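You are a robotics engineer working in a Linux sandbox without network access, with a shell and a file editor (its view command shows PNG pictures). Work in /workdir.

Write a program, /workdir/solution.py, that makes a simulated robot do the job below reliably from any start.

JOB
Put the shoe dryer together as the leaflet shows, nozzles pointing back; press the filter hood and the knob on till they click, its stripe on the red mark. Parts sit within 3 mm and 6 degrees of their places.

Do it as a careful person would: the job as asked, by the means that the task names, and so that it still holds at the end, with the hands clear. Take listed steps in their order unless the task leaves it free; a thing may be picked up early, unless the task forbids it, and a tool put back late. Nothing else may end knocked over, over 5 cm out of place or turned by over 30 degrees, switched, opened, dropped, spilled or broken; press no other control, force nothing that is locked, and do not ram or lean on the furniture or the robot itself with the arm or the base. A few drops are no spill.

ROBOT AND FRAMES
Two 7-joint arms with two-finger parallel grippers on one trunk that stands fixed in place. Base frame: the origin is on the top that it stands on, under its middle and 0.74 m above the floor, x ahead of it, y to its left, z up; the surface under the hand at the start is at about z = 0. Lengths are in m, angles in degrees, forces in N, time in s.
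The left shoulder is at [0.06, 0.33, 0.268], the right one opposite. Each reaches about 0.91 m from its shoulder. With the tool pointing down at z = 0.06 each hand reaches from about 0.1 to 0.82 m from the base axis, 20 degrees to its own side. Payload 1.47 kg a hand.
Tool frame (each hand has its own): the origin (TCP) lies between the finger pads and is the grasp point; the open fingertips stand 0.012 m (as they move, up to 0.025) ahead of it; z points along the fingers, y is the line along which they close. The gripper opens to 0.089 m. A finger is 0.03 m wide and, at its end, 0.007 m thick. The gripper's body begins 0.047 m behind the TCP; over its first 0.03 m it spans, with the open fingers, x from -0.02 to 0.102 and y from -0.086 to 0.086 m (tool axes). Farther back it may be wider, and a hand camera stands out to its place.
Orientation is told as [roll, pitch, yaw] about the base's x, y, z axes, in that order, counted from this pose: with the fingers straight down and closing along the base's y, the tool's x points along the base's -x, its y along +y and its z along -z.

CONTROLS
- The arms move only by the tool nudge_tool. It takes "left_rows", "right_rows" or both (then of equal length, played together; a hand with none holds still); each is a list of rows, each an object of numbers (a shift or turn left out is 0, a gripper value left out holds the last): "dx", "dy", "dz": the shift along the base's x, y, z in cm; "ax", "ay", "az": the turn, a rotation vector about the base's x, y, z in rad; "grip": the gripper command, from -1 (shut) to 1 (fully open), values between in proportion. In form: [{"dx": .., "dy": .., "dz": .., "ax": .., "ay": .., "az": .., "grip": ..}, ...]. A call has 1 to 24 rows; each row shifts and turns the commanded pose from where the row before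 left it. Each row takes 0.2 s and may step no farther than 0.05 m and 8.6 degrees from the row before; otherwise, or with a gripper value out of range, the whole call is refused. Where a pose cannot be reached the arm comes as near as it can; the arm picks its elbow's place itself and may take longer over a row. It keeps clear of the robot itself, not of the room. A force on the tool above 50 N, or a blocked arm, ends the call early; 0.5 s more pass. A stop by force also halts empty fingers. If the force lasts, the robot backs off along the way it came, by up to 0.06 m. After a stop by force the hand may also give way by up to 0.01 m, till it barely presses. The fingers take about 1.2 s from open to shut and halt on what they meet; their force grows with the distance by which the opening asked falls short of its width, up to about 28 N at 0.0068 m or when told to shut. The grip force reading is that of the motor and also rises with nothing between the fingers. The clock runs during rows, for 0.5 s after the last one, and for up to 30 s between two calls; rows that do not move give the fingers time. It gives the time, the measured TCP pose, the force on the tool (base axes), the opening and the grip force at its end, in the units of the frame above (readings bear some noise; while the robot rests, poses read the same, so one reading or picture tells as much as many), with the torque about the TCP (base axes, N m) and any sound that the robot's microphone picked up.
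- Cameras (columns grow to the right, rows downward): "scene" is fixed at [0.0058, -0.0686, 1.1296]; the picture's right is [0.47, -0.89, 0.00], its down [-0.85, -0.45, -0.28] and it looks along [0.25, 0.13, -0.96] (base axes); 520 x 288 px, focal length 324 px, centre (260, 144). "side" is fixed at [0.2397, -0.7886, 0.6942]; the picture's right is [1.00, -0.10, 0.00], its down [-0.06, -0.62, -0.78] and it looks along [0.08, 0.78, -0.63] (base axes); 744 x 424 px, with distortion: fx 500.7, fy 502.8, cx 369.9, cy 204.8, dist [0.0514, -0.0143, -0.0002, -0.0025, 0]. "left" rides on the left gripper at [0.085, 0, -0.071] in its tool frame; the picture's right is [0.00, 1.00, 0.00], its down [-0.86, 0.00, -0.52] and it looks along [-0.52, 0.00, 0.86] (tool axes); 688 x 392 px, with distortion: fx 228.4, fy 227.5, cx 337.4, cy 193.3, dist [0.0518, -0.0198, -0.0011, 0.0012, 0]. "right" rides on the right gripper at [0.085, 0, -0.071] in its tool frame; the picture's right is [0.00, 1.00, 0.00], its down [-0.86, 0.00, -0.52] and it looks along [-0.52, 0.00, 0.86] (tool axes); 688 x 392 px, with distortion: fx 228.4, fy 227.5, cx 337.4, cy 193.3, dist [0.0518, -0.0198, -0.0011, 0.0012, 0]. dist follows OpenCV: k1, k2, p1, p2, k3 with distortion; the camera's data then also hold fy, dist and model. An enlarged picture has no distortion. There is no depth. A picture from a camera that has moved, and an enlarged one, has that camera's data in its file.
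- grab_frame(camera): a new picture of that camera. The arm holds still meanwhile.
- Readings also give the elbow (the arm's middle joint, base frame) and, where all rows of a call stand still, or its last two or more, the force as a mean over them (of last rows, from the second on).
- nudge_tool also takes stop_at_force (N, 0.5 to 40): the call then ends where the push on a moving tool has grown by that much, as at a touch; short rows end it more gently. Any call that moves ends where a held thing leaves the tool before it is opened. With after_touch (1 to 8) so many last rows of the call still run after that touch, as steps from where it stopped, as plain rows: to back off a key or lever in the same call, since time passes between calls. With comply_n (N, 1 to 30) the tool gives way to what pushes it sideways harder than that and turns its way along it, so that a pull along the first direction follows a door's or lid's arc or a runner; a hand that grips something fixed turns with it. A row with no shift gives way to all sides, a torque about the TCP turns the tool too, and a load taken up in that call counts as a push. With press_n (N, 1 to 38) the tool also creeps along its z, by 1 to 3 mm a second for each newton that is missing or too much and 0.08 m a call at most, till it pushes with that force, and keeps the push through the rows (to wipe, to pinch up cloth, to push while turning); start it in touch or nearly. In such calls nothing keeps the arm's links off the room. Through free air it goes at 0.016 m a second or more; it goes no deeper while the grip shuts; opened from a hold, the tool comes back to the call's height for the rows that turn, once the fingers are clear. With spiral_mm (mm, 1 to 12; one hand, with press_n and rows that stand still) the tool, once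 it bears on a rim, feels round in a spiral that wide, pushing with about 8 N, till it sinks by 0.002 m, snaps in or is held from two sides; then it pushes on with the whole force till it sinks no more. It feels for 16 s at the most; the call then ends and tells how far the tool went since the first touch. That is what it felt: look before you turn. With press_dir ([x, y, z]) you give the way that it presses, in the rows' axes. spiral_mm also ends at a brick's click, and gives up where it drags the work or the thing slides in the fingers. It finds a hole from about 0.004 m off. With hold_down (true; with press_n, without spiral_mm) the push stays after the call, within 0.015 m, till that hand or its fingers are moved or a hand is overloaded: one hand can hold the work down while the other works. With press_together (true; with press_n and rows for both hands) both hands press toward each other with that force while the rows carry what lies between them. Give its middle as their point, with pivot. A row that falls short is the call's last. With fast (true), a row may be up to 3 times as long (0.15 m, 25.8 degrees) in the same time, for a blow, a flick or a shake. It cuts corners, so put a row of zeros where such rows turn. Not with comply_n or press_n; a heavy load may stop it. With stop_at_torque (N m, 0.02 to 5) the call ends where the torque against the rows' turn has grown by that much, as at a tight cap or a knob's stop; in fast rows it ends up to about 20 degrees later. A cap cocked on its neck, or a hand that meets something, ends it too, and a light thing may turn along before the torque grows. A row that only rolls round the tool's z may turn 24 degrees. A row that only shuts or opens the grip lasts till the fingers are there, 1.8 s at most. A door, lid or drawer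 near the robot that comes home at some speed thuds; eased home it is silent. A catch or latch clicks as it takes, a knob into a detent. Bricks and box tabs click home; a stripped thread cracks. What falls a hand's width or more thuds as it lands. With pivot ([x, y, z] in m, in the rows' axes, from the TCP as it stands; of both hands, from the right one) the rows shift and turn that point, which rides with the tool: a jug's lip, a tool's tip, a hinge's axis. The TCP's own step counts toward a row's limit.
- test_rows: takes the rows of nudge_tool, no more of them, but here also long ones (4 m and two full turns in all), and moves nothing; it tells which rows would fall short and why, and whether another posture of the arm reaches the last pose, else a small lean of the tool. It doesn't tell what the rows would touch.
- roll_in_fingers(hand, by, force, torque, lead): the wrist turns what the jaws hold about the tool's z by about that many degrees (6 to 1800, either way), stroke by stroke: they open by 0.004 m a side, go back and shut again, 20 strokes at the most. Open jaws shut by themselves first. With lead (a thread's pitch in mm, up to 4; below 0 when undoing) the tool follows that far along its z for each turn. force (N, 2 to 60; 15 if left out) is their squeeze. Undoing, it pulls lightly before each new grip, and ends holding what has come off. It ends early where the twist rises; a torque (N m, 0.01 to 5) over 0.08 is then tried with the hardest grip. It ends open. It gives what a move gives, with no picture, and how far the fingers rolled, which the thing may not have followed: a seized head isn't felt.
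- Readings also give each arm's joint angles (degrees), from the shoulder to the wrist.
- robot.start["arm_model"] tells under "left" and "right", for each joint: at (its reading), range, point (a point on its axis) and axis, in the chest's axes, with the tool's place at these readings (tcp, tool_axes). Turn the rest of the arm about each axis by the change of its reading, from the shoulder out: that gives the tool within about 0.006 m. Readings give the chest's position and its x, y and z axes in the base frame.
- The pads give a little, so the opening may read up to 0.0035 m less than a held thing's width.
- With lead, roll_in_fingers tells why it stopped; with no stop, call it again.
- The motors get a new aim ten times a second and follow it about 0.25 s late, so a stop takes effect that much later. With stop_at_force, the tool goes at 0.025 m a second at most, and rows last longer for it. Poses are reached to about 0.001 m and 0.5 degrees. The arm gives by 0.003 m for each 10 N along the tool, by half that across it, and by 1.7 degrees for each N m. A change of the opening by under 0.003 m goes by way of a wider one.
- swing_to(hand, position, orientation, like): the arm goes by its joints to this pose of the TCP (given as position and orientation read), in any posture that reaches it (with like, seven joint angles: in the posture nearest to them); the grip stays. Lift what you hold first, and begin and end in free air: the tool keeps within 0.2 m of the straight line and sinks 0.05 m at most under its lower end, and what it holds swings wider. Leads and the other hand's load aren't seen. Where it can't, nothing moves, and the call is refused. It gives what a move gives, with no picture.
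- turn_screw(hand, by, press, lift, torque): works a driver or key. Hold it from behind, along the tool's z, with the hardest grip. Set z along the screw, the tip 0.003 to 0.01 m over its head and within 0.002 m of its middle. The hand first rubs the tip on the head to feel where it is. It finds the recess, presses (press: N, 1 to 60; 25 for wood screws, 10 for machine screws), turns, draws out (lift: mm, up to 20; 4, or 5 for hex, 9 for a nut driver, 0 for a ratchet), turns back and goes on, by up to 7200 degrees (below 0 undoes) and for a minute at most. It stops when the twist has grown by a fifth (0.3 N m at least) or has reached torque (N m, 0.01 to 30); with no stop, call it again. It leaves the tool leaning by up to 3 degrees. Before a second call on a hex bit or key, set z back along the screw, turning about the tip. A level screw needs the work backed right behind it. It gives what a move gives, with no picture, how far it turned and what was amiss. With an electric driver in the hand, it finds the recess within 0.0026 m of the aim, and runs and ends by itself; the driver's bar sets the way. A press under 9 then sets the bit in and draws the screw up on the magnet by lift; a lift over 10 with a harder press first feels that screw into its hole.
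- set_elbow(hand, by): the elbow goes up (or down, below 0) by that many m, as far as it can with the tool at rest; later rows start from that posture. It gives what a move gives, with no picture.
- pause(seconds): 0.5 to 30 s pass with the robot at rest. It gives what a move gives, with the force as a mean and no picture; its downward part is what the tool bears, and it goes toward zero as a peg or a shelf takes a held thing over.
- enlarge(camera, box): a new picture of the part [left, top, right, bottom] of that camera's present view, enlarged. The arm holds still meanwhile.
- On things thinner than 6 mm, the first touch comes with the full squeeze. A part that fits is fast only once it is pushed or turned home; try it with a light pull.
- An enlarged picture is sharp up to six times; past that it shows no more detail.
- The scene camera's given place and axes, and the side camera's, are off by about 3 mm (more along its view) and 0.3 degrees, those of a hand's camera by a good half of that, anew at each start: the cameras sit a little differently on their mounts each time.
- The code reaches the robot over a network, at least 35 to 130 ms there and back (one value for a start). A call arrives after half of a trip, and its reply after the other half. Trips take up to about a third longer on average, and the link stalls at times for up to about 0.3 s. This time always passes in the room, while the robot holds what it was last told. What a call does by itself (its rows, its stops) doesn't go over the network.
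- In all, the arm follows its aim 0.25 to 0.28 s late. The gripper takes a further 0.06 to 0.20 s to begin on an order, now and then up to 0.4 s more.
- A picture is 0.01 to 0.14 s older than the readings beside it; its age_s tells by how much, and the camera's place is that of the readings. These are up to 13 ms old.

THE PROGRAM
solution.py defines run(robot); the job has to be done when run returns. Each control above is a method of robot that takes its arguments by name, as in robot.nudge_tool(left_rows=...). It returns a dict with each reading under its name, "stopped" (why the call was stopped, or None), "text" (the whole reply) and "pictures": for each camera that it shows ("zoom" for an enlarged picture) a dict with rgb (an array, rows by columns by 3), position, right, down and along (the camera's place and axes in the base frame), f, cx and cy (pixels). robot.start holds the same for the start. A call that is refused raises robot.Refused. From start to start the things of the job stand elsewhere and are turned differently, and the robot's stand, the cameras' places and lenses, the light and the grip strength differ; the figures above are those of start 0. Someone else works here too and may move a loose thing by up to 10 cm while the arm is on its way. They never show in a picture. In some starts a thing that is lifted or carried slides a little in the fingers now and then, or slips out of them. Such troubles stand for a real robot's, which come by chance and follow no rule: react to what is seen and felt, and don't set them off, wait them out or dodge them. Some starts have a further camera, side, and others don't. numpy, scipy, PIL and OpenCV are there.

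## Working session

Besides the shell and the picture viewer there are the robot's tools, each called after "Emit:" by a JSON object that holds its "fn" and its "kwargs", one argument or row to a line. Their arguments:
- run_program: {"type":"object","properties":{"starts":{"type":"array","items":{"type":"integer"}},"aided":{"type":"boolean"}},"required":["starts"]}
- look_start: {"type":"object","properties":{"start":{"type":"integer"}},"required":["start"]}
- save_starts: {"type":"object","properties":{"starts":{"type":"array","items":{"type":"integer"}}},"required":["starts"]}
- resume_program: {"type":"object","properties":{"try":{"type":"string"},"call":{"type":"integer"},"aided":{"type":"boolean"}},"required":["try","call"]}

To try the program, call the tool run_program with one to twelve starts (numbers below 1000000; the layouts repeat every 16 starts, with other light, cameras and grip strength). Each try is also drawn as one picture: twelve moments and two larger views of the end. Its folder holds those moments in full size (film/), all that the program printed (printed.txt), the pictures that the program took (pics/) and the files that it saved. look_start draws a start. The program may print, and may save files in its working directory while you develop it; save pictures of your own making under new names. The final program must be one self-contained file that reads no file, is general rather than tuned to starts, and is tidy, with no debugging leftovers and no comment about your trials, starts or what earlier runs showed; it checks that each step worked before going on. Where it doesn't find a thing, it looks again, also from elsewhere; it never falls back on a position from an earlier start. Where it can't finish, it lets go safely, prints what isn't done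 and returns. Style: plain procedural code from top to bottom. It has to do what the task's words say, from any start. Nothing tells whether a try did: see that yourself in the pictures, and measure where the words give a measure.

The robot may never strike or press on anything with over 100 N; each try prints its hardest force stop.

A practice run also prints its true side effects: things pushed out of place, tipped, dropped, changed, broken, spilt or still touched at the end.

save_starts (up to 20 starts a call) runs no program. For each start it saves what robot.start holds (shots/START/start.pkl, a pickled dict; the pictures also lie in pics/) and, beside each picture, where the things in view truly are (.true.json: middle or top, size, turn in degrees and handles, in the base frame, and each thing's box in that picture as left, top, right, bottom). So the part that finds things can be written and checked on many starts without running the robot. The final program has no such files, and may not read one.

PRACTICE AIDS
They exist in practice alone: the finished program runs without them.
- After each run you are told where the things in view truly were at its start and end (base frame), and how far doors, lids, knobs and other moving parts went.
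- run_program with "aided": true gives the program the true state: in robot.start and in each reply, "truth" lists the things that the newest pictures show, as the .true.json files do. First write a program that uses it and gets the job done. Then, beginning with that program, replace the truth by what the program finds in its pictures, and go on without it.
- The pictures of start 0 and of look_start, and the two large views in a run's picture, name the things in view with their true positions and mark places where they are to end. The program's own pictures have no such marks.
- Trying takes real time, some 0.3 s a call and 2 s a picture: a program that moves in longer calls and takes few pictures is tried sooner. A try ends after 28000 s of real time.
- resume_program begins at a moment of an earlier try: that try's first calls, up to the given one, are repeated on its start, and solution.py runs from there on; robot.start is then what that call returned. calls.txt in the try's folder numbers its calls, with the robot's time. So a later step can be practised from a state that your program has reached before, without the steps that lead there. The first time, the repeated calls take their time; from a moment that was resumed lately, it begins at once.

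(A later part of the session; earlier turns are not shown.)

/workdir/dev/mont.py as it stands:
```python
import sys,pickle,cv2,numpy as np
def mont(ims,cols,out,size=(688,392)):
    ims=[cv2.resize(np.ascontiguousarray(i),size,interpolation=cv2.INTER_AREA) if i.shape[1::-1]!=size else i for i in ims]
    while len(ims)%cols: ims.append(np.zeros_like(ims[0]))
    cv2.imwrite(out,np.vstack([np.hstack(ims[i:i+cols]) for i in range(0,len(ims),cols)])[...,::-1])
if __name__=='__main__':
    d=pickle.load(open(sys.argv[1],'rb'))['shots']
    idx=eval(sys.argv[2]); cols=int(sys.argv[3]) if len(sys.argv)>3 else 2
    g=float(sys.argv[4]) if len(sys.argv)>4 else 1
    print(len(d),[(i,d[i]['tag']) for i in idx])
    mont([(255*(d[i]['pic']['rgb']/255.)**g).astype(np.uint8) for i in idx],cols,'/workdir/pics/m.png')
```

```bash
cd /workdir && cat src/e_plan.py src/f_job.py src/dev_tools.py dev/lib.py dev/t_plan.py
```

```text
# ---------------------------------------------------------------- planning

def but(*left_out):
    return [thing for thing in S.things if not any(thing is other for other in left_out)]


def ground(things, margins):
    """Height maps of these things, the robot's stand and the wall, widened by each margin."""
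    heights = height_map(things + fixtures())
    heights[:, int(S.wall - MAP_CORNER[0]) // 2:] = 2000
    return [widened(heights, margin) for margin in margins]


def depth_in(heights, points):
    """How deep the deepest of these points lies under a height map."""
    column, row = ((points[:, :2] - MAP_CORNER) / 2).round().astype(int).clip(0, MAP_SIZE // 2 - 1).T
    return (heights[row, column] - points[:, 2]).max()


def grasps(kind, leans):
    """The ways to hold a part: the tool's pose in the part's frame, the width, and how poor the hold is."""
    found = []
    for closing, width, y, tips, cost in kind.grips:
        points = hand_points(width, min(width + 16, FULL_OPENING))
        for yaw in (closing, closing + 180):
            for lean in leans:
                R = pointing_down(yaw, lean)
                height = tips + 10 * np.cos(np.radians(lean)) + 15 * abs(np.sin(np.radians(lean)))
                T = pose((0, y, height) + (10 - tips_ahead(width)) * R[:, 2], R)
                body = moved(inv(T), kind.points)
                if not any(((body > np.subtract(low, 3)) & (body < np.add(high, 3))).all(1).any() for low, high in HAND_BOXES):
                    blind = kind is NOZZLE and R[1, 0] > 0
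                    found.append(SimpleNamespace(pose=T, width=width, points=points, lean=lean,
                                                 cost=cost + abs(lean) / 10 + (lean / 25) ** 2 + 1.5 * blind))
    return found


def crowding(grasp, T, maps):
    """The cost of how near the hand at this pose comes to other things."""
    points = moved(T, grasp.points)
    touching, close, near = (depth_in(heights, points) > 0 for heights in maps)
    return np.inf if touching else 4 * close + near + min(12, max(0, depth_in(S.clutter, points)) / 4)


def strain(hand, T):
    """The cost of how hard a pose is for the arm, and of going straight up from there."""
    total = 0
    for at in (T, raised(T, 120)):
        cost = postures(hand, at)[1]
        wrist = moved(at, (0, 0, -WRIST[2]))
        total += (cost[0] if len(cost) else np.inf) + (max(0, 230 - norm((wrist - shoulder(hand))[:2])) / 25) ** 2
    return total / 2 + max(0, -T[1, 3] * SIDE[hand] - 100) / 60


def effort(hand, grasp, at, maps):
    """The cost of holding a part by this grasp while the part is at this pose."""
    T = at @ grasp.pose
    if T[2, 2] > -0.4 or abs(T[2, 1]) > 0.25:
        return np.inf
    cost = crowding(grasp, T, maps)
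    return cost + strain(hand, T) if np.isfinite(cost) else cost


def plans(thing, goal, leans=(0, -10, 10, -20, 20, -30, 30)):
    """The ways to take a thing to a goal in one go, the best first."""
    maps, found = ground(but(thing), (2, 6, 14)), []
    for grasp in grasps(thing.kind, leans):
        for hand in SIDE:
            cost = grasp.cost + effort(hand, grasp, thing.pose, maps)
            for yaw in range(0, 360, thing.kind.symmetry) if cost < 40 else ():
                total = cost + effort(hand, grasp, goal @ level(0, 0, 0, yaw), maps)
                if total < 40:
                    found.append(SimpleNamespace(cost=total, hand=hand, grasp=grasp, yaw=yaw))
    return sorted(found, key=lambda plan: plan.cost)


def travel(hand, T, load=None):
    """Go up, over and down to a pose, no higher than it takes to keep the hand and its load clear."""
    ends = postures(hand, T)[0]
    if not len(ends):
        return False
    points = np.r_[hand_points(opening(hand), opening(hand))[::3], box_points(((-55, -55, -330), (55, 55, -250)), 30)]
    if load:
        points = np.r_[points, moved(load.held, load.kind.points[::5])]
    heights = np.maximum(ground(but(load), (20,))[0], S.clutter) + 25
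    here, routes = tool(hand), []
    for height in range(int(min(here[2, 3], T[2, 3])), TRAVEL_HEIGHT + 40, 25):
        first, last = (raised(end, max(0, height - end[2, 3])) for end in (here, T))
        q_first, q_last = nearest_posture(hand, first, joints(hand)), nearest_posture(hand, last, ends[0])
        if q_first is None or q_last is None:
            continue
        halfway = pose((first[:3, 3] + last[:3, 3]) / 2 - (50, 0, 0), tool_at(hand, (q_first + q_last) / 2)[:3, :3])
        q_half = nearest_posture(hand, halfway, (q_first + q_last) / 2)
        for stops in ([(last, q_last)], [(halfway, q_half), (last, q_last)])[:1 if q_half is None else 2]:
            path = [q_first] + [q for _, q in stops]
            depths = [depth_in(heights, moved(tool_at(hand, q), points))
                      for a, b in zip(path, path[1:]) for q in np.linspace(a, b, int(abs(b - a).max() / 4) + 3)[1:-1]]
            routes.append((np.clip(depths, 0, 100).sum() + height / 50 + 2 * len(stops), height, stops))
        if routes[-1][0] < height / 50 + 4.1:
            break
    if not routes:
        return False
    cost, height, stops = min(routes, key=lambda route: route[0])
    log('  travel', hand, 'h', height, 'stops', len(stops), 'hit %.0f' % (cost - height / 50 - 2 * len(stops)), stops[-1][1].round())  #dev
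    if not rise(hand, height) or not all(swing(hand, at, q) for at, q in stops):
        return False
    return stops[-1][0][2, 3] < T[2, 3] + 1 or glide(hand, T)


# ---------------------------------------------------------------- the survey

PARTS = [(BASE, 1), (NOZZLE, 4), (LONG_TUBE, 2), (SHORT_TUBE, 2), (HOOD, 1), (FILTER, 1), (CARTRIDGE, 1), (KNOB, 1)]


def view_from(hand, x, y, z, yaw, pitch):
    """The tool pose for a camera place that is given for the left hand and mirrored for the right."""
    R = pointing_down(yaw * SIDE[hand], pitch)
    return pose((x, y * SIDE[hand], z) - R @ S.mount[hand][:3, 3], R)


def wide_shots(hand, views):
    shots = []
    for view in views:
        if travel(hand, view_from(hand, *view)):
            shots.append(take_shot(hand))
            sort_colours(shots[-1])
    return shots


def search(shots, kind, count):
    """Find up to so many things of a kind that aren't known yet."""
    region = cv2.resize(ground(S.things, (4,))[0], map_shape(4)[::-1], interpolation=cv2.INTER_NEAREST) == 0
    region[:, :(NEAR_EDGE - MAP_CORNER[0]) // 4] = False
    found = []
    for T in guesses(shots, kind, np.eye(4), count + (2 if kind is BASE else 10), region):
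        best = sorted(shots, key=lambda shot: -seen_edges(shot, kind, T, S.things).count
                      / norm(eye(shot)[:3, 3] - T[:3, 3]) ** 2)[:4]
        T = fit_standing(best, kind, T, S.things, 12)
        found.append((likeness(best, kind, T, S.things)[0], T))
    for score, T in sorted(found, key=lambda item: -item[0]):
        if count and score > 0.36 and all(norm(moved(T, kind.middle) - moved(other.pose, other.kind.middle)) > 25
                                          for other in S.things):
            S.things.append(SimpleNamespace(kind=kind, pose=T, place=None, held=None))
            count -= 1
    log('search', kind.name, np.array(sorted([f[0] for f in found], reverse=True)[:6]))  #dev


def calibrate(hand):
    """Look at the base from three sides to learn where it is and how this hand's camera sits."""
    shots = []
    for yaw, pitch, distance in ((180, 25, 300), (100, 0, 260), (260, 0, 260), (180, -10, 240)):
        T = viewpoint(hand, moved(S.base.pose, BASE.middle), distance + 60, yaw, pitch)
        if strain(hand, T) < 6 and travel(hand, T):
            shots.append(take_shot(hand, surroundings(S.base.pose, BASE, 5)))
    shots += [shot for shot in S.survey if shot.hand == hand]
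    S.base.pose = fit(shots, BASE, S.base.pose, but(S.base), (8, 4, 2.5, 1.5, 1.5), calibrate=True)
    log('calibrated', hand, len(shots), show(S.mount_error[hand]), show(S.base.pose), likeness(shots, BASE, S.base.pose, but(S.base)))  #dev


def survey():
    DEV.tag = 'survey'  #dev
    S.survey = []
    for hand in SIDE:
        rise(hand, TRAVEL_HEIGHT)
    for hand in list(SIDE) + ["left"]:
        if norm(apart(tool(hand), parking(hand))[0]) > 10:
            swing(hand, parking(hand))
    for hand in SIDE:
        S.survey += wide_shots(hand, [(330, 440, 550, 180, 28), (280, 450, 540, 90, 20), (360, 150, 550, 180, 28),
                                      (150, 80, 500, 240, 25)])
        travel(hand, parking(hand))
    S.wall = far_edge(S.survey)
    for hand in SIDE:
        S.survey += wide_shots(hand, [(S.wall - 170, 380, 500, 180, 10), (S.wall - 170, 80, 500, 180, 10)])
        travel(hand, parking(hand))
    for kind, count in PARTS:
        search(S.survey, kind, count)
    S.base = S.things[0]
    S.clutter = clutter_map(S.survey, S.things)
    log('wall', S.wall, 'found', len(S.things))  #dev
    DEV.tag = 'calibrate'  #dev
    for hand in SIDE:
        calibrate(hand)
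        travel(hand, parking(hand))


# ---------------------------------------------------------------- one part

def height_of(kind, T):
    return moved(T, kind.corners)[:, 2].max()


def pick(thing, plan):
    hand, grasp, kind = plan.hand, plan.grasp, thing.kind
    DEV.tag = 'pick ' + kind.name  #dev
    wide = min(grasp.width + 16, FULL_OPENING)
    T = thing.pose @ grasp.pose
    above = height_of(kind, thing.pose) + 45 - T[2, 3]
    set_opening(hand, FULL_OPENING)
    assert travel(hand, raised(T, above))
    shot = take_shot(hand, surroundings(thing.pose, kind, 25))
    old = thing.pose
    thing.pose = fit([shot], kind, thing.pose, but(thing), (6, 3, 1.5, 1))
    log('look', show(thing.pose), show(inv(old) @ thing.pose), likeness([shot], kind, thing.pose, but(thing)))  #dev
    T = thing.pose @ grasp.pose
    set_opening(hand, wide)
    glide(hand, raised(T, above - 15))
    glide(hand, raised(T, 8), touch=6)
    glide(hand, T, touch=6)
    log('at grasp', *apart(T, tool(hand)))  #dev
    set_opening(hand, 0)
    thing.held = inv(tool(hand)) @ thing.pose
    shot = take_shot(hand, surroundings(thing.pose, kind, 10))
    old = thing.pose
    thing.pose = fit([shot], kind, thing.pose, but(thing), (3, 1.5, 1))
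    thing.held = inv(tool(hand)) @ thing.pose
    log('closed', opening(hand), S.readings[hand + '_grip_force'], S.readings[hand + '_contact_force'], show(inv(old) @ thing.pose), likeness([shot], kind, thing.pose, but(thing)))  #dev
    log('  free fit', show(inv(thing.pose) @ measure_held(hand, thing, [shot])))  #dev
    glide(hand, raised(tool(hand), 25))


def measure_held(hand, thing, shots):
    pads = tool(hand) @ level(0, 0, 12)
    return fit(shots, thing.kind, tool(hand) @ thing.held, but(thing), (6, 3, 1.5, 1), (4, 1, 4, 1, 6, 2), pads)


def move_base(T):
    S.base.pose = T
    for thing in S.things:
        if thing.place is not None:
            thing.pose = T @ thing.place


def state(hand, T):  #dev
    d, w = apart(T, tool(hand))  #dev
    return 'off', d.round(1), w.round(1), 'F', S.readings[hand + '_contact_force'], S.readings[hand + '_torque'], round(opening(hand), 1)  #dev


def insert(thing, plan, place):
    hand, kind = plan.hand, thing.kind
    DEV.tag = 'insert ' + kind.name  #dev
    assert travel(hand, raised(S.base.pose @ place @ inv(thing.held), kind.entry + 25), thing)
    thing.pose = tool(hand) @ thing.held
    shots = [take_shot(hand), take_shot(hand, np.r_[surroundings(thing.pose, kind, 10), surroundings(S.base.pose @ place, kind, 25)])]
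    old = S.base.pose
    move_base(fit(shots, BASE, S.base.pose, but(S.base), (4, 2, 1.5, 1)))
    log('base', show(inv(old) @ S.base.pose), likeness(shots, BASE, S.base.pose, but(S.base)))  #dev
    now = measure_held(hand, thing, shots[1:])
    log('held', show(inv(thing.pose) @ now), likeness(shots[1:], kind, now, but(thing)), likeness(shots[1:], kind, thing.pose, but(thing)), opening(hand))  #dev
    if norm(apart(now, thing.pose)[0]) > 1.5: thing.held = inv(tool(hand)) @ now
    T = S.base.pose @ place @ inv(thing.held)
    for height in (kind.entry + 12, kind.entry + 4):
        glide(hand, raised(T, height), touch=6)
    log('  rim', *state(hand, T))  #dev
    ok = glide(hand, raised(T, kind.entry - 5), 2, touch=6)
    log('  in', ok, *state(hand, T))  #dev
    ok = glide(hand, raised(T, -4), 2, touch=5)
    log('  down', ok, *state(hand, T))  #dev
    for force in (10, 20, 30) if kind in (HOOD, KNOB) else (8,):
        command("nudge_tool", **{hand + "_rows": [{"dz": 0}] * 8}, press_n=force, press_dir=[0, 0, -1])
        log('  press', force, *state(hand, T))  #dev
    set_opening(hand, min(plan.grasp.width + 12, FULL_OPENING))
    log('  open', *state(hand, T))  #dev
    thing.place, thing.held, thing.pose = place, None, S.base.pose @ place
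    DEV.tag = 'check ' + kind.name  #dev
    glide(hand, raised(tool(hand), height_of(kind, thing.pose) + 50 - tool(hand)[2, 3]))
    set_opening(hand, FULL_OPENING)
    shot = take_shot(hand, surroundings(thing.pose, kind, 25))
    now = fit([shot], kind, thing.pose, but(thing), (5, 2.5, 1.5, 1), (3, 3, 3, 2, 2, 6))
    log('check', show(inv(thing.pose) @ now), likeness([shot], kind, now, but(thing)))  #dev


def run(robot):
    S.robot, S.readings = robot, robot.start
    S.mount = {hand: inv(tool(hand)) @ camera_pose(robot.start["pictures"][hand]) for hand in SIDE}
    S.mount_error = {hand: np.eye(4) for hand in SIDE}
    S.things, S.wall, S.clutter = [], 560, np.full(map_shape(2), TALLEST, np.float32)
    try:
        survey()
        inner, outer = SOCKETS[1:3], SOCKETS[::3]
        steps = [(FILTER, [level(*TRAY, DECK)]), (HOOD, [level(*TRAY, DECK)]), (CARTRIDGE, [level(*WELL, DECK)]),
                 (KNOB, [level(*DIAL, DECK)]), (LONG_TUBE, [level(*at, DECK) for at in inner]),
                 (SHORT_TUBE, [level(*at, DECK) for at in outer]),
                 (NOZZLE, [level(*at, DECK + 75) for at in outer] + [level(*at, DECK + 125) for at in inner])]
        last = None
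        for kind, places in steps:
            for place in places:
                options = [(plan, thing) for thing in S.things if thing.kind is kind and thing.place is None
                           for plan in plans(thing, S.base.pose @ place)[:1]]
                plan, thing = min(options, key=lambda option: option[0].cost)
                log('====', kind.name, plan.hand, 'cost %.1f' % plan.cost, 'lean', plan.grasp.lean, 'width', plan.grasp.width)  #dev
                if last and last != plan.hand:
                    travel(last, parking(last))
                last = plan.hand
                pick(thing, plan)
                insert(thing, plan, place @ level(0, 0, 0, plan.yaw))
        travel(last, parking(last))
    finally:
        dev_save()  #dev
import pickle, time
np.set_printoptions(precision=2, suppress=True, linewidth=220)
DEV = SimpleNamespace(shots=[], calls=0, tag='', notes=[], truth=None)
def log(*a): print('[%d %.0fs]' % (DEV.calls, S.readings['t'] if hasattr(S,'readings') else 0), *a)
def dev_call(name, arguments, reply):
    DEV.calls += 1
    if reply.get('truth'): DEV.truth = reply['truth']
    extra = [l for l in reply['text'].split('\n') if not any(l.startswith(k) for k in ('t:', 'left_', 'right_', 'chest', 'head', 'left joints', 'right joints', 'stops so far'))]
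    if name not in ('enlarge', 'test_rows') and (extra or reply['stopped']): log('  ', name, ' | '.join(extra)[:260])
def dev_shot(shot):
    shot.tag = DEV.tag; shot.call = DEV.calls; shot.index = len(DEV.shots); shot.truth = DEV.truth; DEV.shots.append(shot)
def dev_save():
    keep = [{k: v for k, v in vars(s).items() if k not in ('smooth', 'fingers', 'hues', 'table', 'free')} for s in DEV.shots]
    pickle.dump(dict(shots=keep, notes=DEV.notes, truth=S.robot.start.get('truth'), error=getattr(S, 'mount_error', None)), open('shots.pkl', 'wb'))
def show(T):
    return np.r_[T[:3, 3], Rotation.from_matrix(T[:3, :3]).as_euler('xyz', degrees=True)].round(2)
import sys,pickle,re,time,glob
sys.path.insert(0,'/workdir/dev')
from mont import mont
def source(*files):
    return ''.join(open('/workdir/src/'+f).read() for f in files+('dev_tools.py',))
def load(run):
    from types import SimpleNamespace
    d=pickle.load(open(glob.glob(f'/workdir/runs/{run}')[0]+'/shots.pkl','rb'))
    d['shots']=[SimpleNamespace(**s) for s in d['shots']]
    return d
def gam(im,g=0.7):
    import numpy as np
    return (255*(im/255.)**g).astype(np.uint8)
def true_things(truth,g):
    import numpy as np
    K={'shoe dryer base':'BASE','short air tube':'SHORT_TUBE','long air tube':'LONG_TUBE','shoe nozzle':'NOZZLE','air filter':'FILTER','scent cartridge':'CARTRIDGE','filter hood':'HOOD','timer knob':'KNOB'}
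    out=[]
    for t in truth:
        if t['name'] in K:
            k=g[K[t['name']]]; c=np.array(t['centre'])*1000
            out.append((k,g['level'](c[0],c[1],round(t['foot_top_z'][0]*1000),t['yaw'])@g['level'](0,-21 if k is g['NOZZLE'] else 0)))
    return out
def revive(shots,g):
    for s in shots: s.smooth={}; s.fingers=g['finger_pieces'](s.opening)
    return shots
def err(kind,T,TT,g):
    import numpy as np
    best=None
    for k,U in TT:
        if k is kind:
            d,w=g['apart'](U,T); a=(w[2]+kind.symmetry/2)%kind.symmetry-kind.symmetry/2
            e=(round(float(np.hypot(*d[:2])),1),round(float(a),1))
            if best is None or e[0]<best[0]: best=e
    return best
from lib import *
import json
exec(source('a_models.py','b_arm.py','c_eyes.py','d_search.py','e_plan.py'))
for k in map(int,sys.argv[1:]):
    T={}
    for f in glob.glob(f'/workdir/shots/{k}/pics/*.true.json'):
        for t in json.load(open(f))['things']: T[t['name']+str(t['centre'])]=t
    S.things=[SimpleNamespace(kind=a,pose=b,place=None) for a,b in true_things(T.values(),globals())]
    S.base=[t for t in S.things if t.kind is BASE][0]; S.wall=648 if k==1 else 748; S.clutter=np.zeros(map_shape(2),np.float32)
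    for t in T.values():
        if t['name']=='leaflet':
            for u in range(0,193,4): paint(S.clutter,(moved(level(t['centre'][0]*1e3,t['centre'][1]*1e3,0,t['yaw']),bar(420,193-u,0,0,u/2))[:,:2]-MAP_CORNER)/2,u*1.6+10)
        if t['name']=='new brush': paint(S.clutter,(bar(110,50,0,*np.array(t['centre'][:2])*1e3)[:,:2]-MAP_CORNER)/2,125)
    inner, outer = SOCKETS[1:3], SOCKETS[::3]
    steps = [(FILTER, [level(*TRAY, DECK)]), (HOOD, [level(*TRAY, DECK)]), (CARTRIDGE, [level(*WELL, DECK)]),
                 (KNOB, [level(*DIAL, DECK)]), (LONG_TUBE, [level(*at, DECK) for at in inner]),
                 (SHORT_TUBE, [level(*at, DECK) for at in outer]),
                 (NOZZLE, [level(*at, DECK + 75) for at in outer] + [level(*at, DECK + 125) for at in inner])]
    out=[]; t0=time.time()
    for kind,places in steps:
        for place in places:
            c=[t for t in S.things if t.kind is kind and t.place is None]
            if not c: out.append(kind.name[:2]+'?'); continue
            o=[(p,t) for t in c for p in plans(t,S.base.pose@place)[:1]]
            if o:
                p,t=min(o,key=lambda x:x[0].cost); out.append('%s:%s%.0f/%d/%d'%(kind.name[-4:],p.hand[0],p.cost,p.grasp.lean,p.grasp.width))
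            else: t=c[0]; out.append(kind.name[-4:]+':NONE')
            t.place=place; t.pose=S.base.pose@place
    print(k,' '.join(out),round(time.time()-t0))
```

```bash
cd /workdir && ls pics | head -80; ls shots shots/0 shots/0/pics start0/pics runs/010_start4; cat runs/010_start4/printed.txt | cut -c1-260 | head -150
```

```text
all_scene.png
all_side.png
m.png
m2.png
runs/010_start4:
calls.txt
film.png
printed.txt
shots.pkl
solution.py

shots:
0
1
10
11
12
13
14
15
2
3
4
5
6
7
8
9

shots/0:
pics
start.pkl

shots/0/pics:
000_left.json
000_left.png
000_left.true.json
000_right.json
000_right.png
000_right.true.json
000_scene.json
000_scene.png
000_scene.true.json
000_side.json
000_side.png
000_side.true.json

start0/pics:
000_left.json
000_left.png
000_right.json
000_right.png
000_scene.json
000_scene.png
000_side.json
000_side.png
[6 12s]   travel left h 420 stops 1 hit 0 [-17. -60. -10. 133.   3.  81. -24.]
[9 15s]   travel left h 443 stops 1 hit 0 [ -35.  -22.  -11.  102.   11.  114. -132.]
[12 19s]   travel left h 443 stops 1 hit 0 [ 25. -47.  13. 127.  -6.  77.  36.]
[15 24s]   travel left h 399 stops 1 hit 900 [ 67. -17.  17. 105. -10. 111. 141.]
[18 29s]   travel left h 399 stops 1 hit 200 [-20. -40.  -5. 119.  -3. 101. -24.]
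[20 34s]   travel right h 420 stops 1 hit 0 [-17. -60. -10. 132.   3.  81. -24.]
[23 36s]   travel right h 444 stops 1 hit 0 [ -35.  -22.  -11.  102.   11.  114. -132.]
[26 41s]   travel right h 444 stops 1 hit 0 [ 25. -47.  13. 127.  -6.  77.  36.]
[29 46s]   travel right h 399 stops 1 hit 800 [ 68. -17.  17. 105. -11. 111. 141.]
[32 50s]   travel right h 400 stops 1 hit 200 [-20. -40.  -5. 119.  -3. 101. -24.]
[34 56s]   travel left h 415 stops 1 hit 0 [ -0. -13.  -6. 103.  -0.  80.  -6.]
[37 59s]   travel left h 414 stops 1 hit 0 [-27.   1.  60.  88.  -7.  83.  33.]
[40 63s]   travel left h 415 stops 1 hit 0 [-20. -40.  -5. 119.  -3. 101. -24.]
[42 67s]   travel right h 415 stops 1 hit 0 [ -0. -13.  -6. 102.  -0.  80.  -6.]
[45 69s]   travel right h 415 stops 1 hit 0 [-23.   1.  56.  88.  -7.  83.  33.]
[48 73s]   travel right h 415 stops 1 hit 0 [-20. -40.  -5. 119.  -3. 101. -24.]
[50 76s] search base [0.63 0.21 0.17]
[50 76s] search nozzle [0.74 0.64 0.57 0.55 0.55 0.36]
[50 76s] search long tube [0.6  0.6  0.4  0.34 0.32 0.29]
[50 76s] search short tube [0.65 0.64 0.4  0.31 0.28 0.24]
[50 76s] search filter hood [0.5  0.19 0.11 0.08 0.08 0.07]
[50 76s] search filter [0.76 0.71 0.51 0.3  0.16 0.09]
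[50 76s] search cartridge [0.72 0.3  0.14]
[50 76s] search knob [0.82 0.32 0.29 0.28 0.27 0.21]
[50 76s] wall 744 found 13
[50 76s]   travel left h 296 stops 1 hit 0 [ 46. -14.   9. 126. -22.  55.  66.]
[53 108s]   travel left h 242 stops 1 hit 0 [ 44.  13.   9.  99.  -2.  68. -27.]
[56 113s]   travel left h 241 stops 1 hit 0 [ 30.  -9.   8. 124.   1.  65. 117.]
[59 118s]   travel left h 284 stops 1 hit 0 [35. 20.  1. 80.  5. 87. 36.]
[64 125s] calibrated left 10 [ 0.69 -0.37  0.31  0.24 -0.09 -0.05] [380.47  -9.74   0.     0.     0.   -85.94] (np.float64(0.6410561334129181), 13024)
[64 125s]   travel left h 258 stops 1 hit 0 [-20. -40.  -5. 119.  -3. 101. -24.]
[67 132s]   travel right h 297 stops 1 hit 0 [ 43. -18.  10. 130. -21.  54.  63.]
[70 135s]   travel right h 242 stops 1 hit 0 [ 26. -12.   9. 127.   2.  65. 114.]
[73 138s]   travel right h 242 stops 1 hit 0 [ 50.   9.  -0. 103.   0.  68. -30.]
[76 143s]   travel right h 285 stops 1 hit 0 [38. 18. -4. 84.  7. 87. 33.]
[81 150s] calibrated right 10 [ 0.77  1.91 -0.42  0.01 -0.25 -0.03] [380.75  -9.84   0.     0.     0.   -85.94] (np.float64(0.7001009931409967), 13050)
[81 150s]   travel right h 259 stops 1 hit 0 [-20. -40.  -5. 119.  -3. 101. -24.]
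[84 156s] ==== filter left cost 0.2 lean 0 width 40
[85 158s]   travel left h 65 stops 1 hit -0 [ 35.  -2.  38. 150.   2.  32.  78.]
[88 162s] look [172.18 -16.36   0.     0.     0.     9.58] [-0.24  1.97  0.    0.    0.    1.83] (np.float64(0.899743713095036), 770)
[92 169s] at grasp [-0.28  1.46  0.51] [-0.   -0.    0.12]
[94 171s] closed 39.9 22.7 [-0.3, 0.1, -0.1] [-0.47  1.28  0.    0.    0.   -0.1 ] (np.float64(0.8710596270577625), 695)
[94 171s]   free fit [ 0.45 -0.01  0.43  0.01 -0.14  0.03]
[95 173s]   travel left h 134 stops 1 hit -0 [ 32. -10.  11. 145.   3.  46. -45.]
[101 180s] base [-0.88 -0.82  0.    0.    0.   -0.14] (np.float64(0.7900223716461224), 824)
[101 180s] held [ 0.5   0.39  0.63  0.13 -0.11 -0.11] (np.float64(0.8909985086940821), 693) (np.float64(0.8715639866921079), 693) 39.9
[103 184s]   rim off [-0.3  0.4 13.8] [ 0.5  0.4 -0.3] F [-0.1, 1.1, -1.1] [0.0, -0.04, -0.03] 39.9
[104 186s]   in True off [ 0.2 -0.4  3.9] [ 0.  -0.1  0.2] F [-0.3, 0.3, -0.7] [0.0, 0.01, -0.03] 39.9
[105 188s]    nudge_tool stopped in row 4 (left hand): the force on the tool changed by as much as was asked; the commanded pose now lies on the row's line, as far along as the tool got
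[105 188s]   down False off [ 0.1 -0.3  0.2] [-0.  -0.   0.2] F [0.2, 0.9, -0.2] [0.0, -0.01, -0.03] 39.9
[106 190s]   press 8 off [ 0.  -0.3  0.1] [ 0.  -0.1  0.3] F [-0.8, 2.2, 8.9] [0.07, 0.07, 0.02] 39.9
[107 192s]   open off [-0.1 -0.3  0.2] [-0.  -0.   0.2] F [-0.9, 0.9, -0.5] [0.01, 0.0, -0.02] 51.9
[110 196s] check [ 1.25  0.17  0.55  0.13 -0.26  0.16] (np.float64(0.9373872367047388), 726)
[110 196s] ==== filter hood right cost 7.4 lean 10 width 53
[110 196s]   travel left h 122 stops 1 hit -0 [-20. -40.  -5. 119.  -3. 101. -24.]
[113 200s]   travel right h 69 stops 2 hit 0 [ 71.  16.   1. 124.  -9.  48. 144.]
[118 208s] look [221.72  95.04   0.     0.     0.   114.43] [ 1.95 -1.95  0.    0.    0.   -0.34] (np.float64(0.8414399958874779), 668)
[122 215s] at grasp [-0.95  0.04  0.49] [ 0.09  0.04 -0.13]
[124 217s] closed 53.3 22.7 [-0.5, -0.7, 0.8] [0.25 0.9  0.   0.   0.   0.05] (np.float64(0.8682438204450469), 548)
[124 217s]   free fit [-0.13 -0.02  0.09 -0.03  0.18 -0.01]
[125 219s]   travel right h 156 stops 1 hit 0 [ 50.  14.  10. 110.  -9.  64. 150.]
[131 224s] base [0.86 0.4  0.   0.   0.   0.19] (np.float64(0.8647864306419398), 804)
[131 224s] held [ 2.55 -0.26 -2.03  0.25 -6.83  0.57] (np.float64(0.2907020866630517), 530) (np.float64(-0.15342609677913477), 549) 53.0
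[133 228s]   rim off [-0.2 -0.1 23.8] [0.3 0.3 0.2] F [-0.7, 0.4, -0.2] [0.0, 0.01, 0.01] 53.0
[134 230s]   in True off [ 0.3  0.6 18.1] [0.2 0.3 0.2] F [-0.9, -0.9, 5.6] [0.18, 0.06, 0.02] 53.0
[135 232s]    nudge_tool stopped in row 3 (right hand): the force on the tool changed by as much as was asked; the commanded pose now lies on the row's line, as far along as the tool got
[135 232s]   down False off [ 0.3  0.7 18. ] [0.1 0.2 0.3] F [-0.6, 0.3, 0.2] [0.09, 0.0, -0.02] 53.0
[136 234s]   press 10 off [ 1.2  2.3 16.3] [ 0.5  0.3 -0. ] F [-0.3, -0.5, 9.4] [0.28, 0.3, -0.02] 53.0
[137 236s]    nudge_tool heard: snap
[137 236s]   press 20 off [-0.1  1.2  1.3] [-0.4 -0.1  0.1] F [-5.1, -4.2, 19.9] [-0.24, 0.07, 0.02] 53.2
[138 238s]   press 30 off [-0.4  3.2 -7.1] [-0.3  0.2  0.3] F [-6.9, -5.0, 25.9] [-0.29, 0.36, 0.09] 52.8
[139 241s]   open off [-0.5  3.1 -7.1] [-0.3  0.2  0.3] F [-0.1, 0.7, -1.0] [0.01, 0.01, -0.02] 65.2
[142 245s] check [ 0.35  0.19 -0.21 -0.14 -0.05 -0.5 ] (np.float64(0.9121545161074656), 668)
[142 245s] ==== cartridge right cost 0.3 lean 0 width 25
[143 248s]   travel right h 109 stops 2 hit -0 [  3.  20.   2. 111.  -1.  48. 141.]
[149 254s] look [ 590.29 -282.67    0.      0.      0.     -8.07] [-2.26  1.33  0.    0.    0.    7.57] (np.float64(0.711389247586296), 117)
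[153 262s] at grasp [ 0.61 -0.13 -0.29] [-0.1   0.2   0.07]
[155 264s] closed 25.2 22.9 [0.0, 0.3, -0.3] [ 0.61 -0.07  0.    0.    0.   -4.49] (np.float64(0.48666505446966335), 71)
[155 264s]   free fit [ 0.42  0.97 -0.83  0.76 -0.11  0.02]
[156 265s]   travel right h 169 stops 2 hit 0 [ 51.  -6.  -3. 134.  -0.  52. -81.]
[164 277s] base [ 0.12  0.06  0.    0.    0.   -0.05] (np.float64(0.6768907948197637), 1087)
[164 277s] held [-0.38  0.43 -2.    1.53 -0.51  0.01] (np.float64(0.269401471672821), 63) (np.float64(0.11675048353775355), 71) 25.2
[166 281s]   rim off [-0.8  0.8 19.8] [-0.   0.   0.1] F [0.0, 0.0, -0.9] [-0.01, -0.01, 0.0] 25.2
[167 283s]   in True off [ 0.9 -0.4 10.3] [0.2 0.1 0.1] F [-2.9, 1.1, -0.8] [0.03, 0.1, 0.02] 25.2
[168 285s]    nudge_tool stopped in row 8 (right hand): the force on the tool changed by as much as was asked; the commanded pose now lies on the row's line, as far along as the tool got
[168 285s]   down False off [ 0.6 -0.2  0.8] [-0.   0.   0.1] F [-0.1, -0.2, 0.5] [-0.04, 0.01, 0.0] 25.2
[169 288s]   press 8 off [0.6 0.3 0.7] [ 0.  -0.2 -0.3] F [-2.8, -1.3, 8.5] [-0.12, 0.07, 0.02] 25.2
[170 290s]   open off [0.6 0.2 0.8] [-0.  -0.1 -0.4] F [-0.2, -0.6, 0.5] [-0.03, -0.02, 0.01] 37.0
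[173 294s] check [-0.61  0.45  0.5   0.12  0.08  0.13] (np.float64(0.5543963862053387), 74)
[173 294s] ==== knob left cost 0.5 lean 0 width 31.8
[173 294s]   travel right h 141 stops 1 hit 0 [-20. -40.  -5. 119.  -3. 101. -24.]
[176 299s]   travel left h 62 stops 1 hit 0 [ 72.  12.   3. 132.  -1.  36. -60.]
[179 303s] look [ 172.5  -104.14   -0.      0.      0.   -173.64] [-1.03 -2.66  0.    0.    0.   -7.13] (np.float64(0.8715822954981955), 116)
[183 310s] at grasp [-0.1   0.24 -0.67] [ 0.04  0.28 -0.26]
[185 312s] closed 34.5 22.8 [-0.3, 1.1, -0.2] [-0.04  0.15  0.    0.    0.    0.14] (np.float64(0.821501643963185), 100)
[185 312s]   free fit [-0.46 -0.3  -0.66  0.1  -0.33  0.04]
[186 314s]   travel left h 104 stops 1 hit 0 [ 48.  17.   9. 114.  -3.  49.   3.]
[191 319s] base [-0.43 -0.67  0.    0.    0.    0.13] (np.float64(0.8039982275106022), 1149)
[191 319s] held [ 0.48 -0.16 -0.46  0.56 -0.94 -0.03] (np.float64(0.6074627762868868), 112) (np.float64(0.5716104575307963), 100) 34.5
[193 322s]   rim off [-0.4 -0.8 13.3] [-0.4 -0.4  0.2] F [0.0, -0.4, 0.4] [0.0, 0.0, 0.01] 34.5
[194 325s]   in True off [0.5 0.3 4.7] [ 0.1  0.2 -0.3] F [-0.9, -0.8, -0.2] [0.03, 0.02, -0.03] 34.5
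[195 326s]    nudge_tool heard: snap | stopped in row 5 (left hand): the force on the tool changed by as much as was asked; the commanded pose now lies on the row's line, as far along as the tool got
[195 326s]   down False off [-0.   0.8  0.1] [ 0.2  0.1 -0. ] F [-1.5, 0.7, -1.2] [0.03, -0.04, 0.06] 34.5
[196 328s]   press 10 off [-0.   0.8  0.1] [ 0.2  0.1 -0. ] F [-3.9, 5.1, 10.0] [0.12, 0.05, 0.02] 34.5
[197 331s]   press 20 off [ 1.2 -0.8 -2.5] [ 0.1 -0.2 -0. ] F [-6.2, 8.2, 19.5] [0.27, 0.08, 0.04] 33.8
[198 333s]   press 30 off [ 1.3 -0.9 -2.6] [ 0.2 -0.1 -0. ] F [-8.2, 13.0, 29.6] [0.4, 0.19, 0.06] 33.8
[199 335s]    nudge_tool heard: pop
[199 335s]   open off [ 1.4 -1.  -2.5] [ 0.2 -0.1 -0. ] F [-1.2, -0.3, 0.0] [0.02, -0.03, 0.03] 44.0
[202 339s] check [-0.45  0.38 -0.48 -0.02  0.21 -1.84] (np.float64(0.8297814911949614), 86)
[202 339s] ==== long tube left cost 0.2 lean 0 width 34
[203 342s]   travel left h 108 stops 1 hit 0 [ 11. -18.   6. 143.   2.  55.  -9.]
[206 344s] look [407.65 228.98   0.     0.     0.   153.44] [-0.36 -2.84  0.    0.    0.   -2.65] (np.float64(0.7950531849234299), 414)
[210 352s] at grasp [ 0.55 -0.08 -0.72] [0.09 0.18 0.06]
[212 354s] closed 48.0 22.2 [-0.5, 0.0, -0.2] [-0.03 -0.54  0.    0.    0.   -1.04] (np.float64(0.6266137138541356), 198)
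[212 354s]   free fit [-0.29  0.01  0.13 -0.02  0.31 -0.39]
[213 356s]   travel left h 220 stops 1 hit 0 [ 46.  -1.  -6. 119.   0.  62. 135.]
[218 363s] base [-0.12  0.49  0.    0.    0.   -0.18] (np.float64(0.6651361510467787), 839)
[218 363s] held [ 0.46  0.71  0.8   0.66 -0.13  0.56] (np.float64(0.6699550693678522), 196) (np.float64(0.6258299451516423), 198) 48.0
[220 366s]   rim off [ 0.1  0.  24.7] [-0.   0.1 -0.1] F [-0.1, -0.9, -0.7] [-0.02, -0.03, -0.02] 48.0
[221 368s]   in True off [-0.3 -0.3 14.9] [-0.1 -0.1 -0.2] F [-0.8, -0.2, -0.1] [-0.05, 0.19, -0.01] 48.0
[222 371s]    nudge_tool stopped in row 10 (left hand): the force on the tool changed by as much as was asked; the commanded pose now lies on the row's line, as far along as the tool got
[222 371s]   down False off [-0.2 -0.5 -0.1] [0.1 0.  0.4] F [-1.1, -0.2, 0.1] [0.02, 0.09, 0.02] 48.0
[223 373s]   press 8 off [-0.  -0.9 -0.1] [0.2 0.1 0.4] F [-3.4, 2.4, 7.1] [0.15, 0.24, 0.02] 48.0
[224 375s]   open off [-0.3 -0.7 -0.1] [0.1 0.  0.4] F [-0.1, -0.1, -0.5] [0.0, 0.01, -0.03] 48.0
[227 379s] check [-1.63 -0.25  0.27 -0.11  1.13 -0.29] (np.float64(0.7957177874277921), 341)
[227 379s] ==== long tube left cost 2.4 lean 0 width 34
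[228 381s]   travel left h 183 stops 1 hit 0 [70. 24.  7. 93. -3. 63. 39.]
[228 381s] swing refused it found no way there; nothing moved
Traceback (most recent call last):
  File "solution.py", line 975, in run
    pick(thing, plan)
    ~~~~^^^^^^^^^^^^^
  File "solution.py", line 880, in pick
    assert travel(hand, raised(T, above))
           ~~~~~~^^^^^^^^^^^^^^^^^^^^^^^^
AssertionError
```

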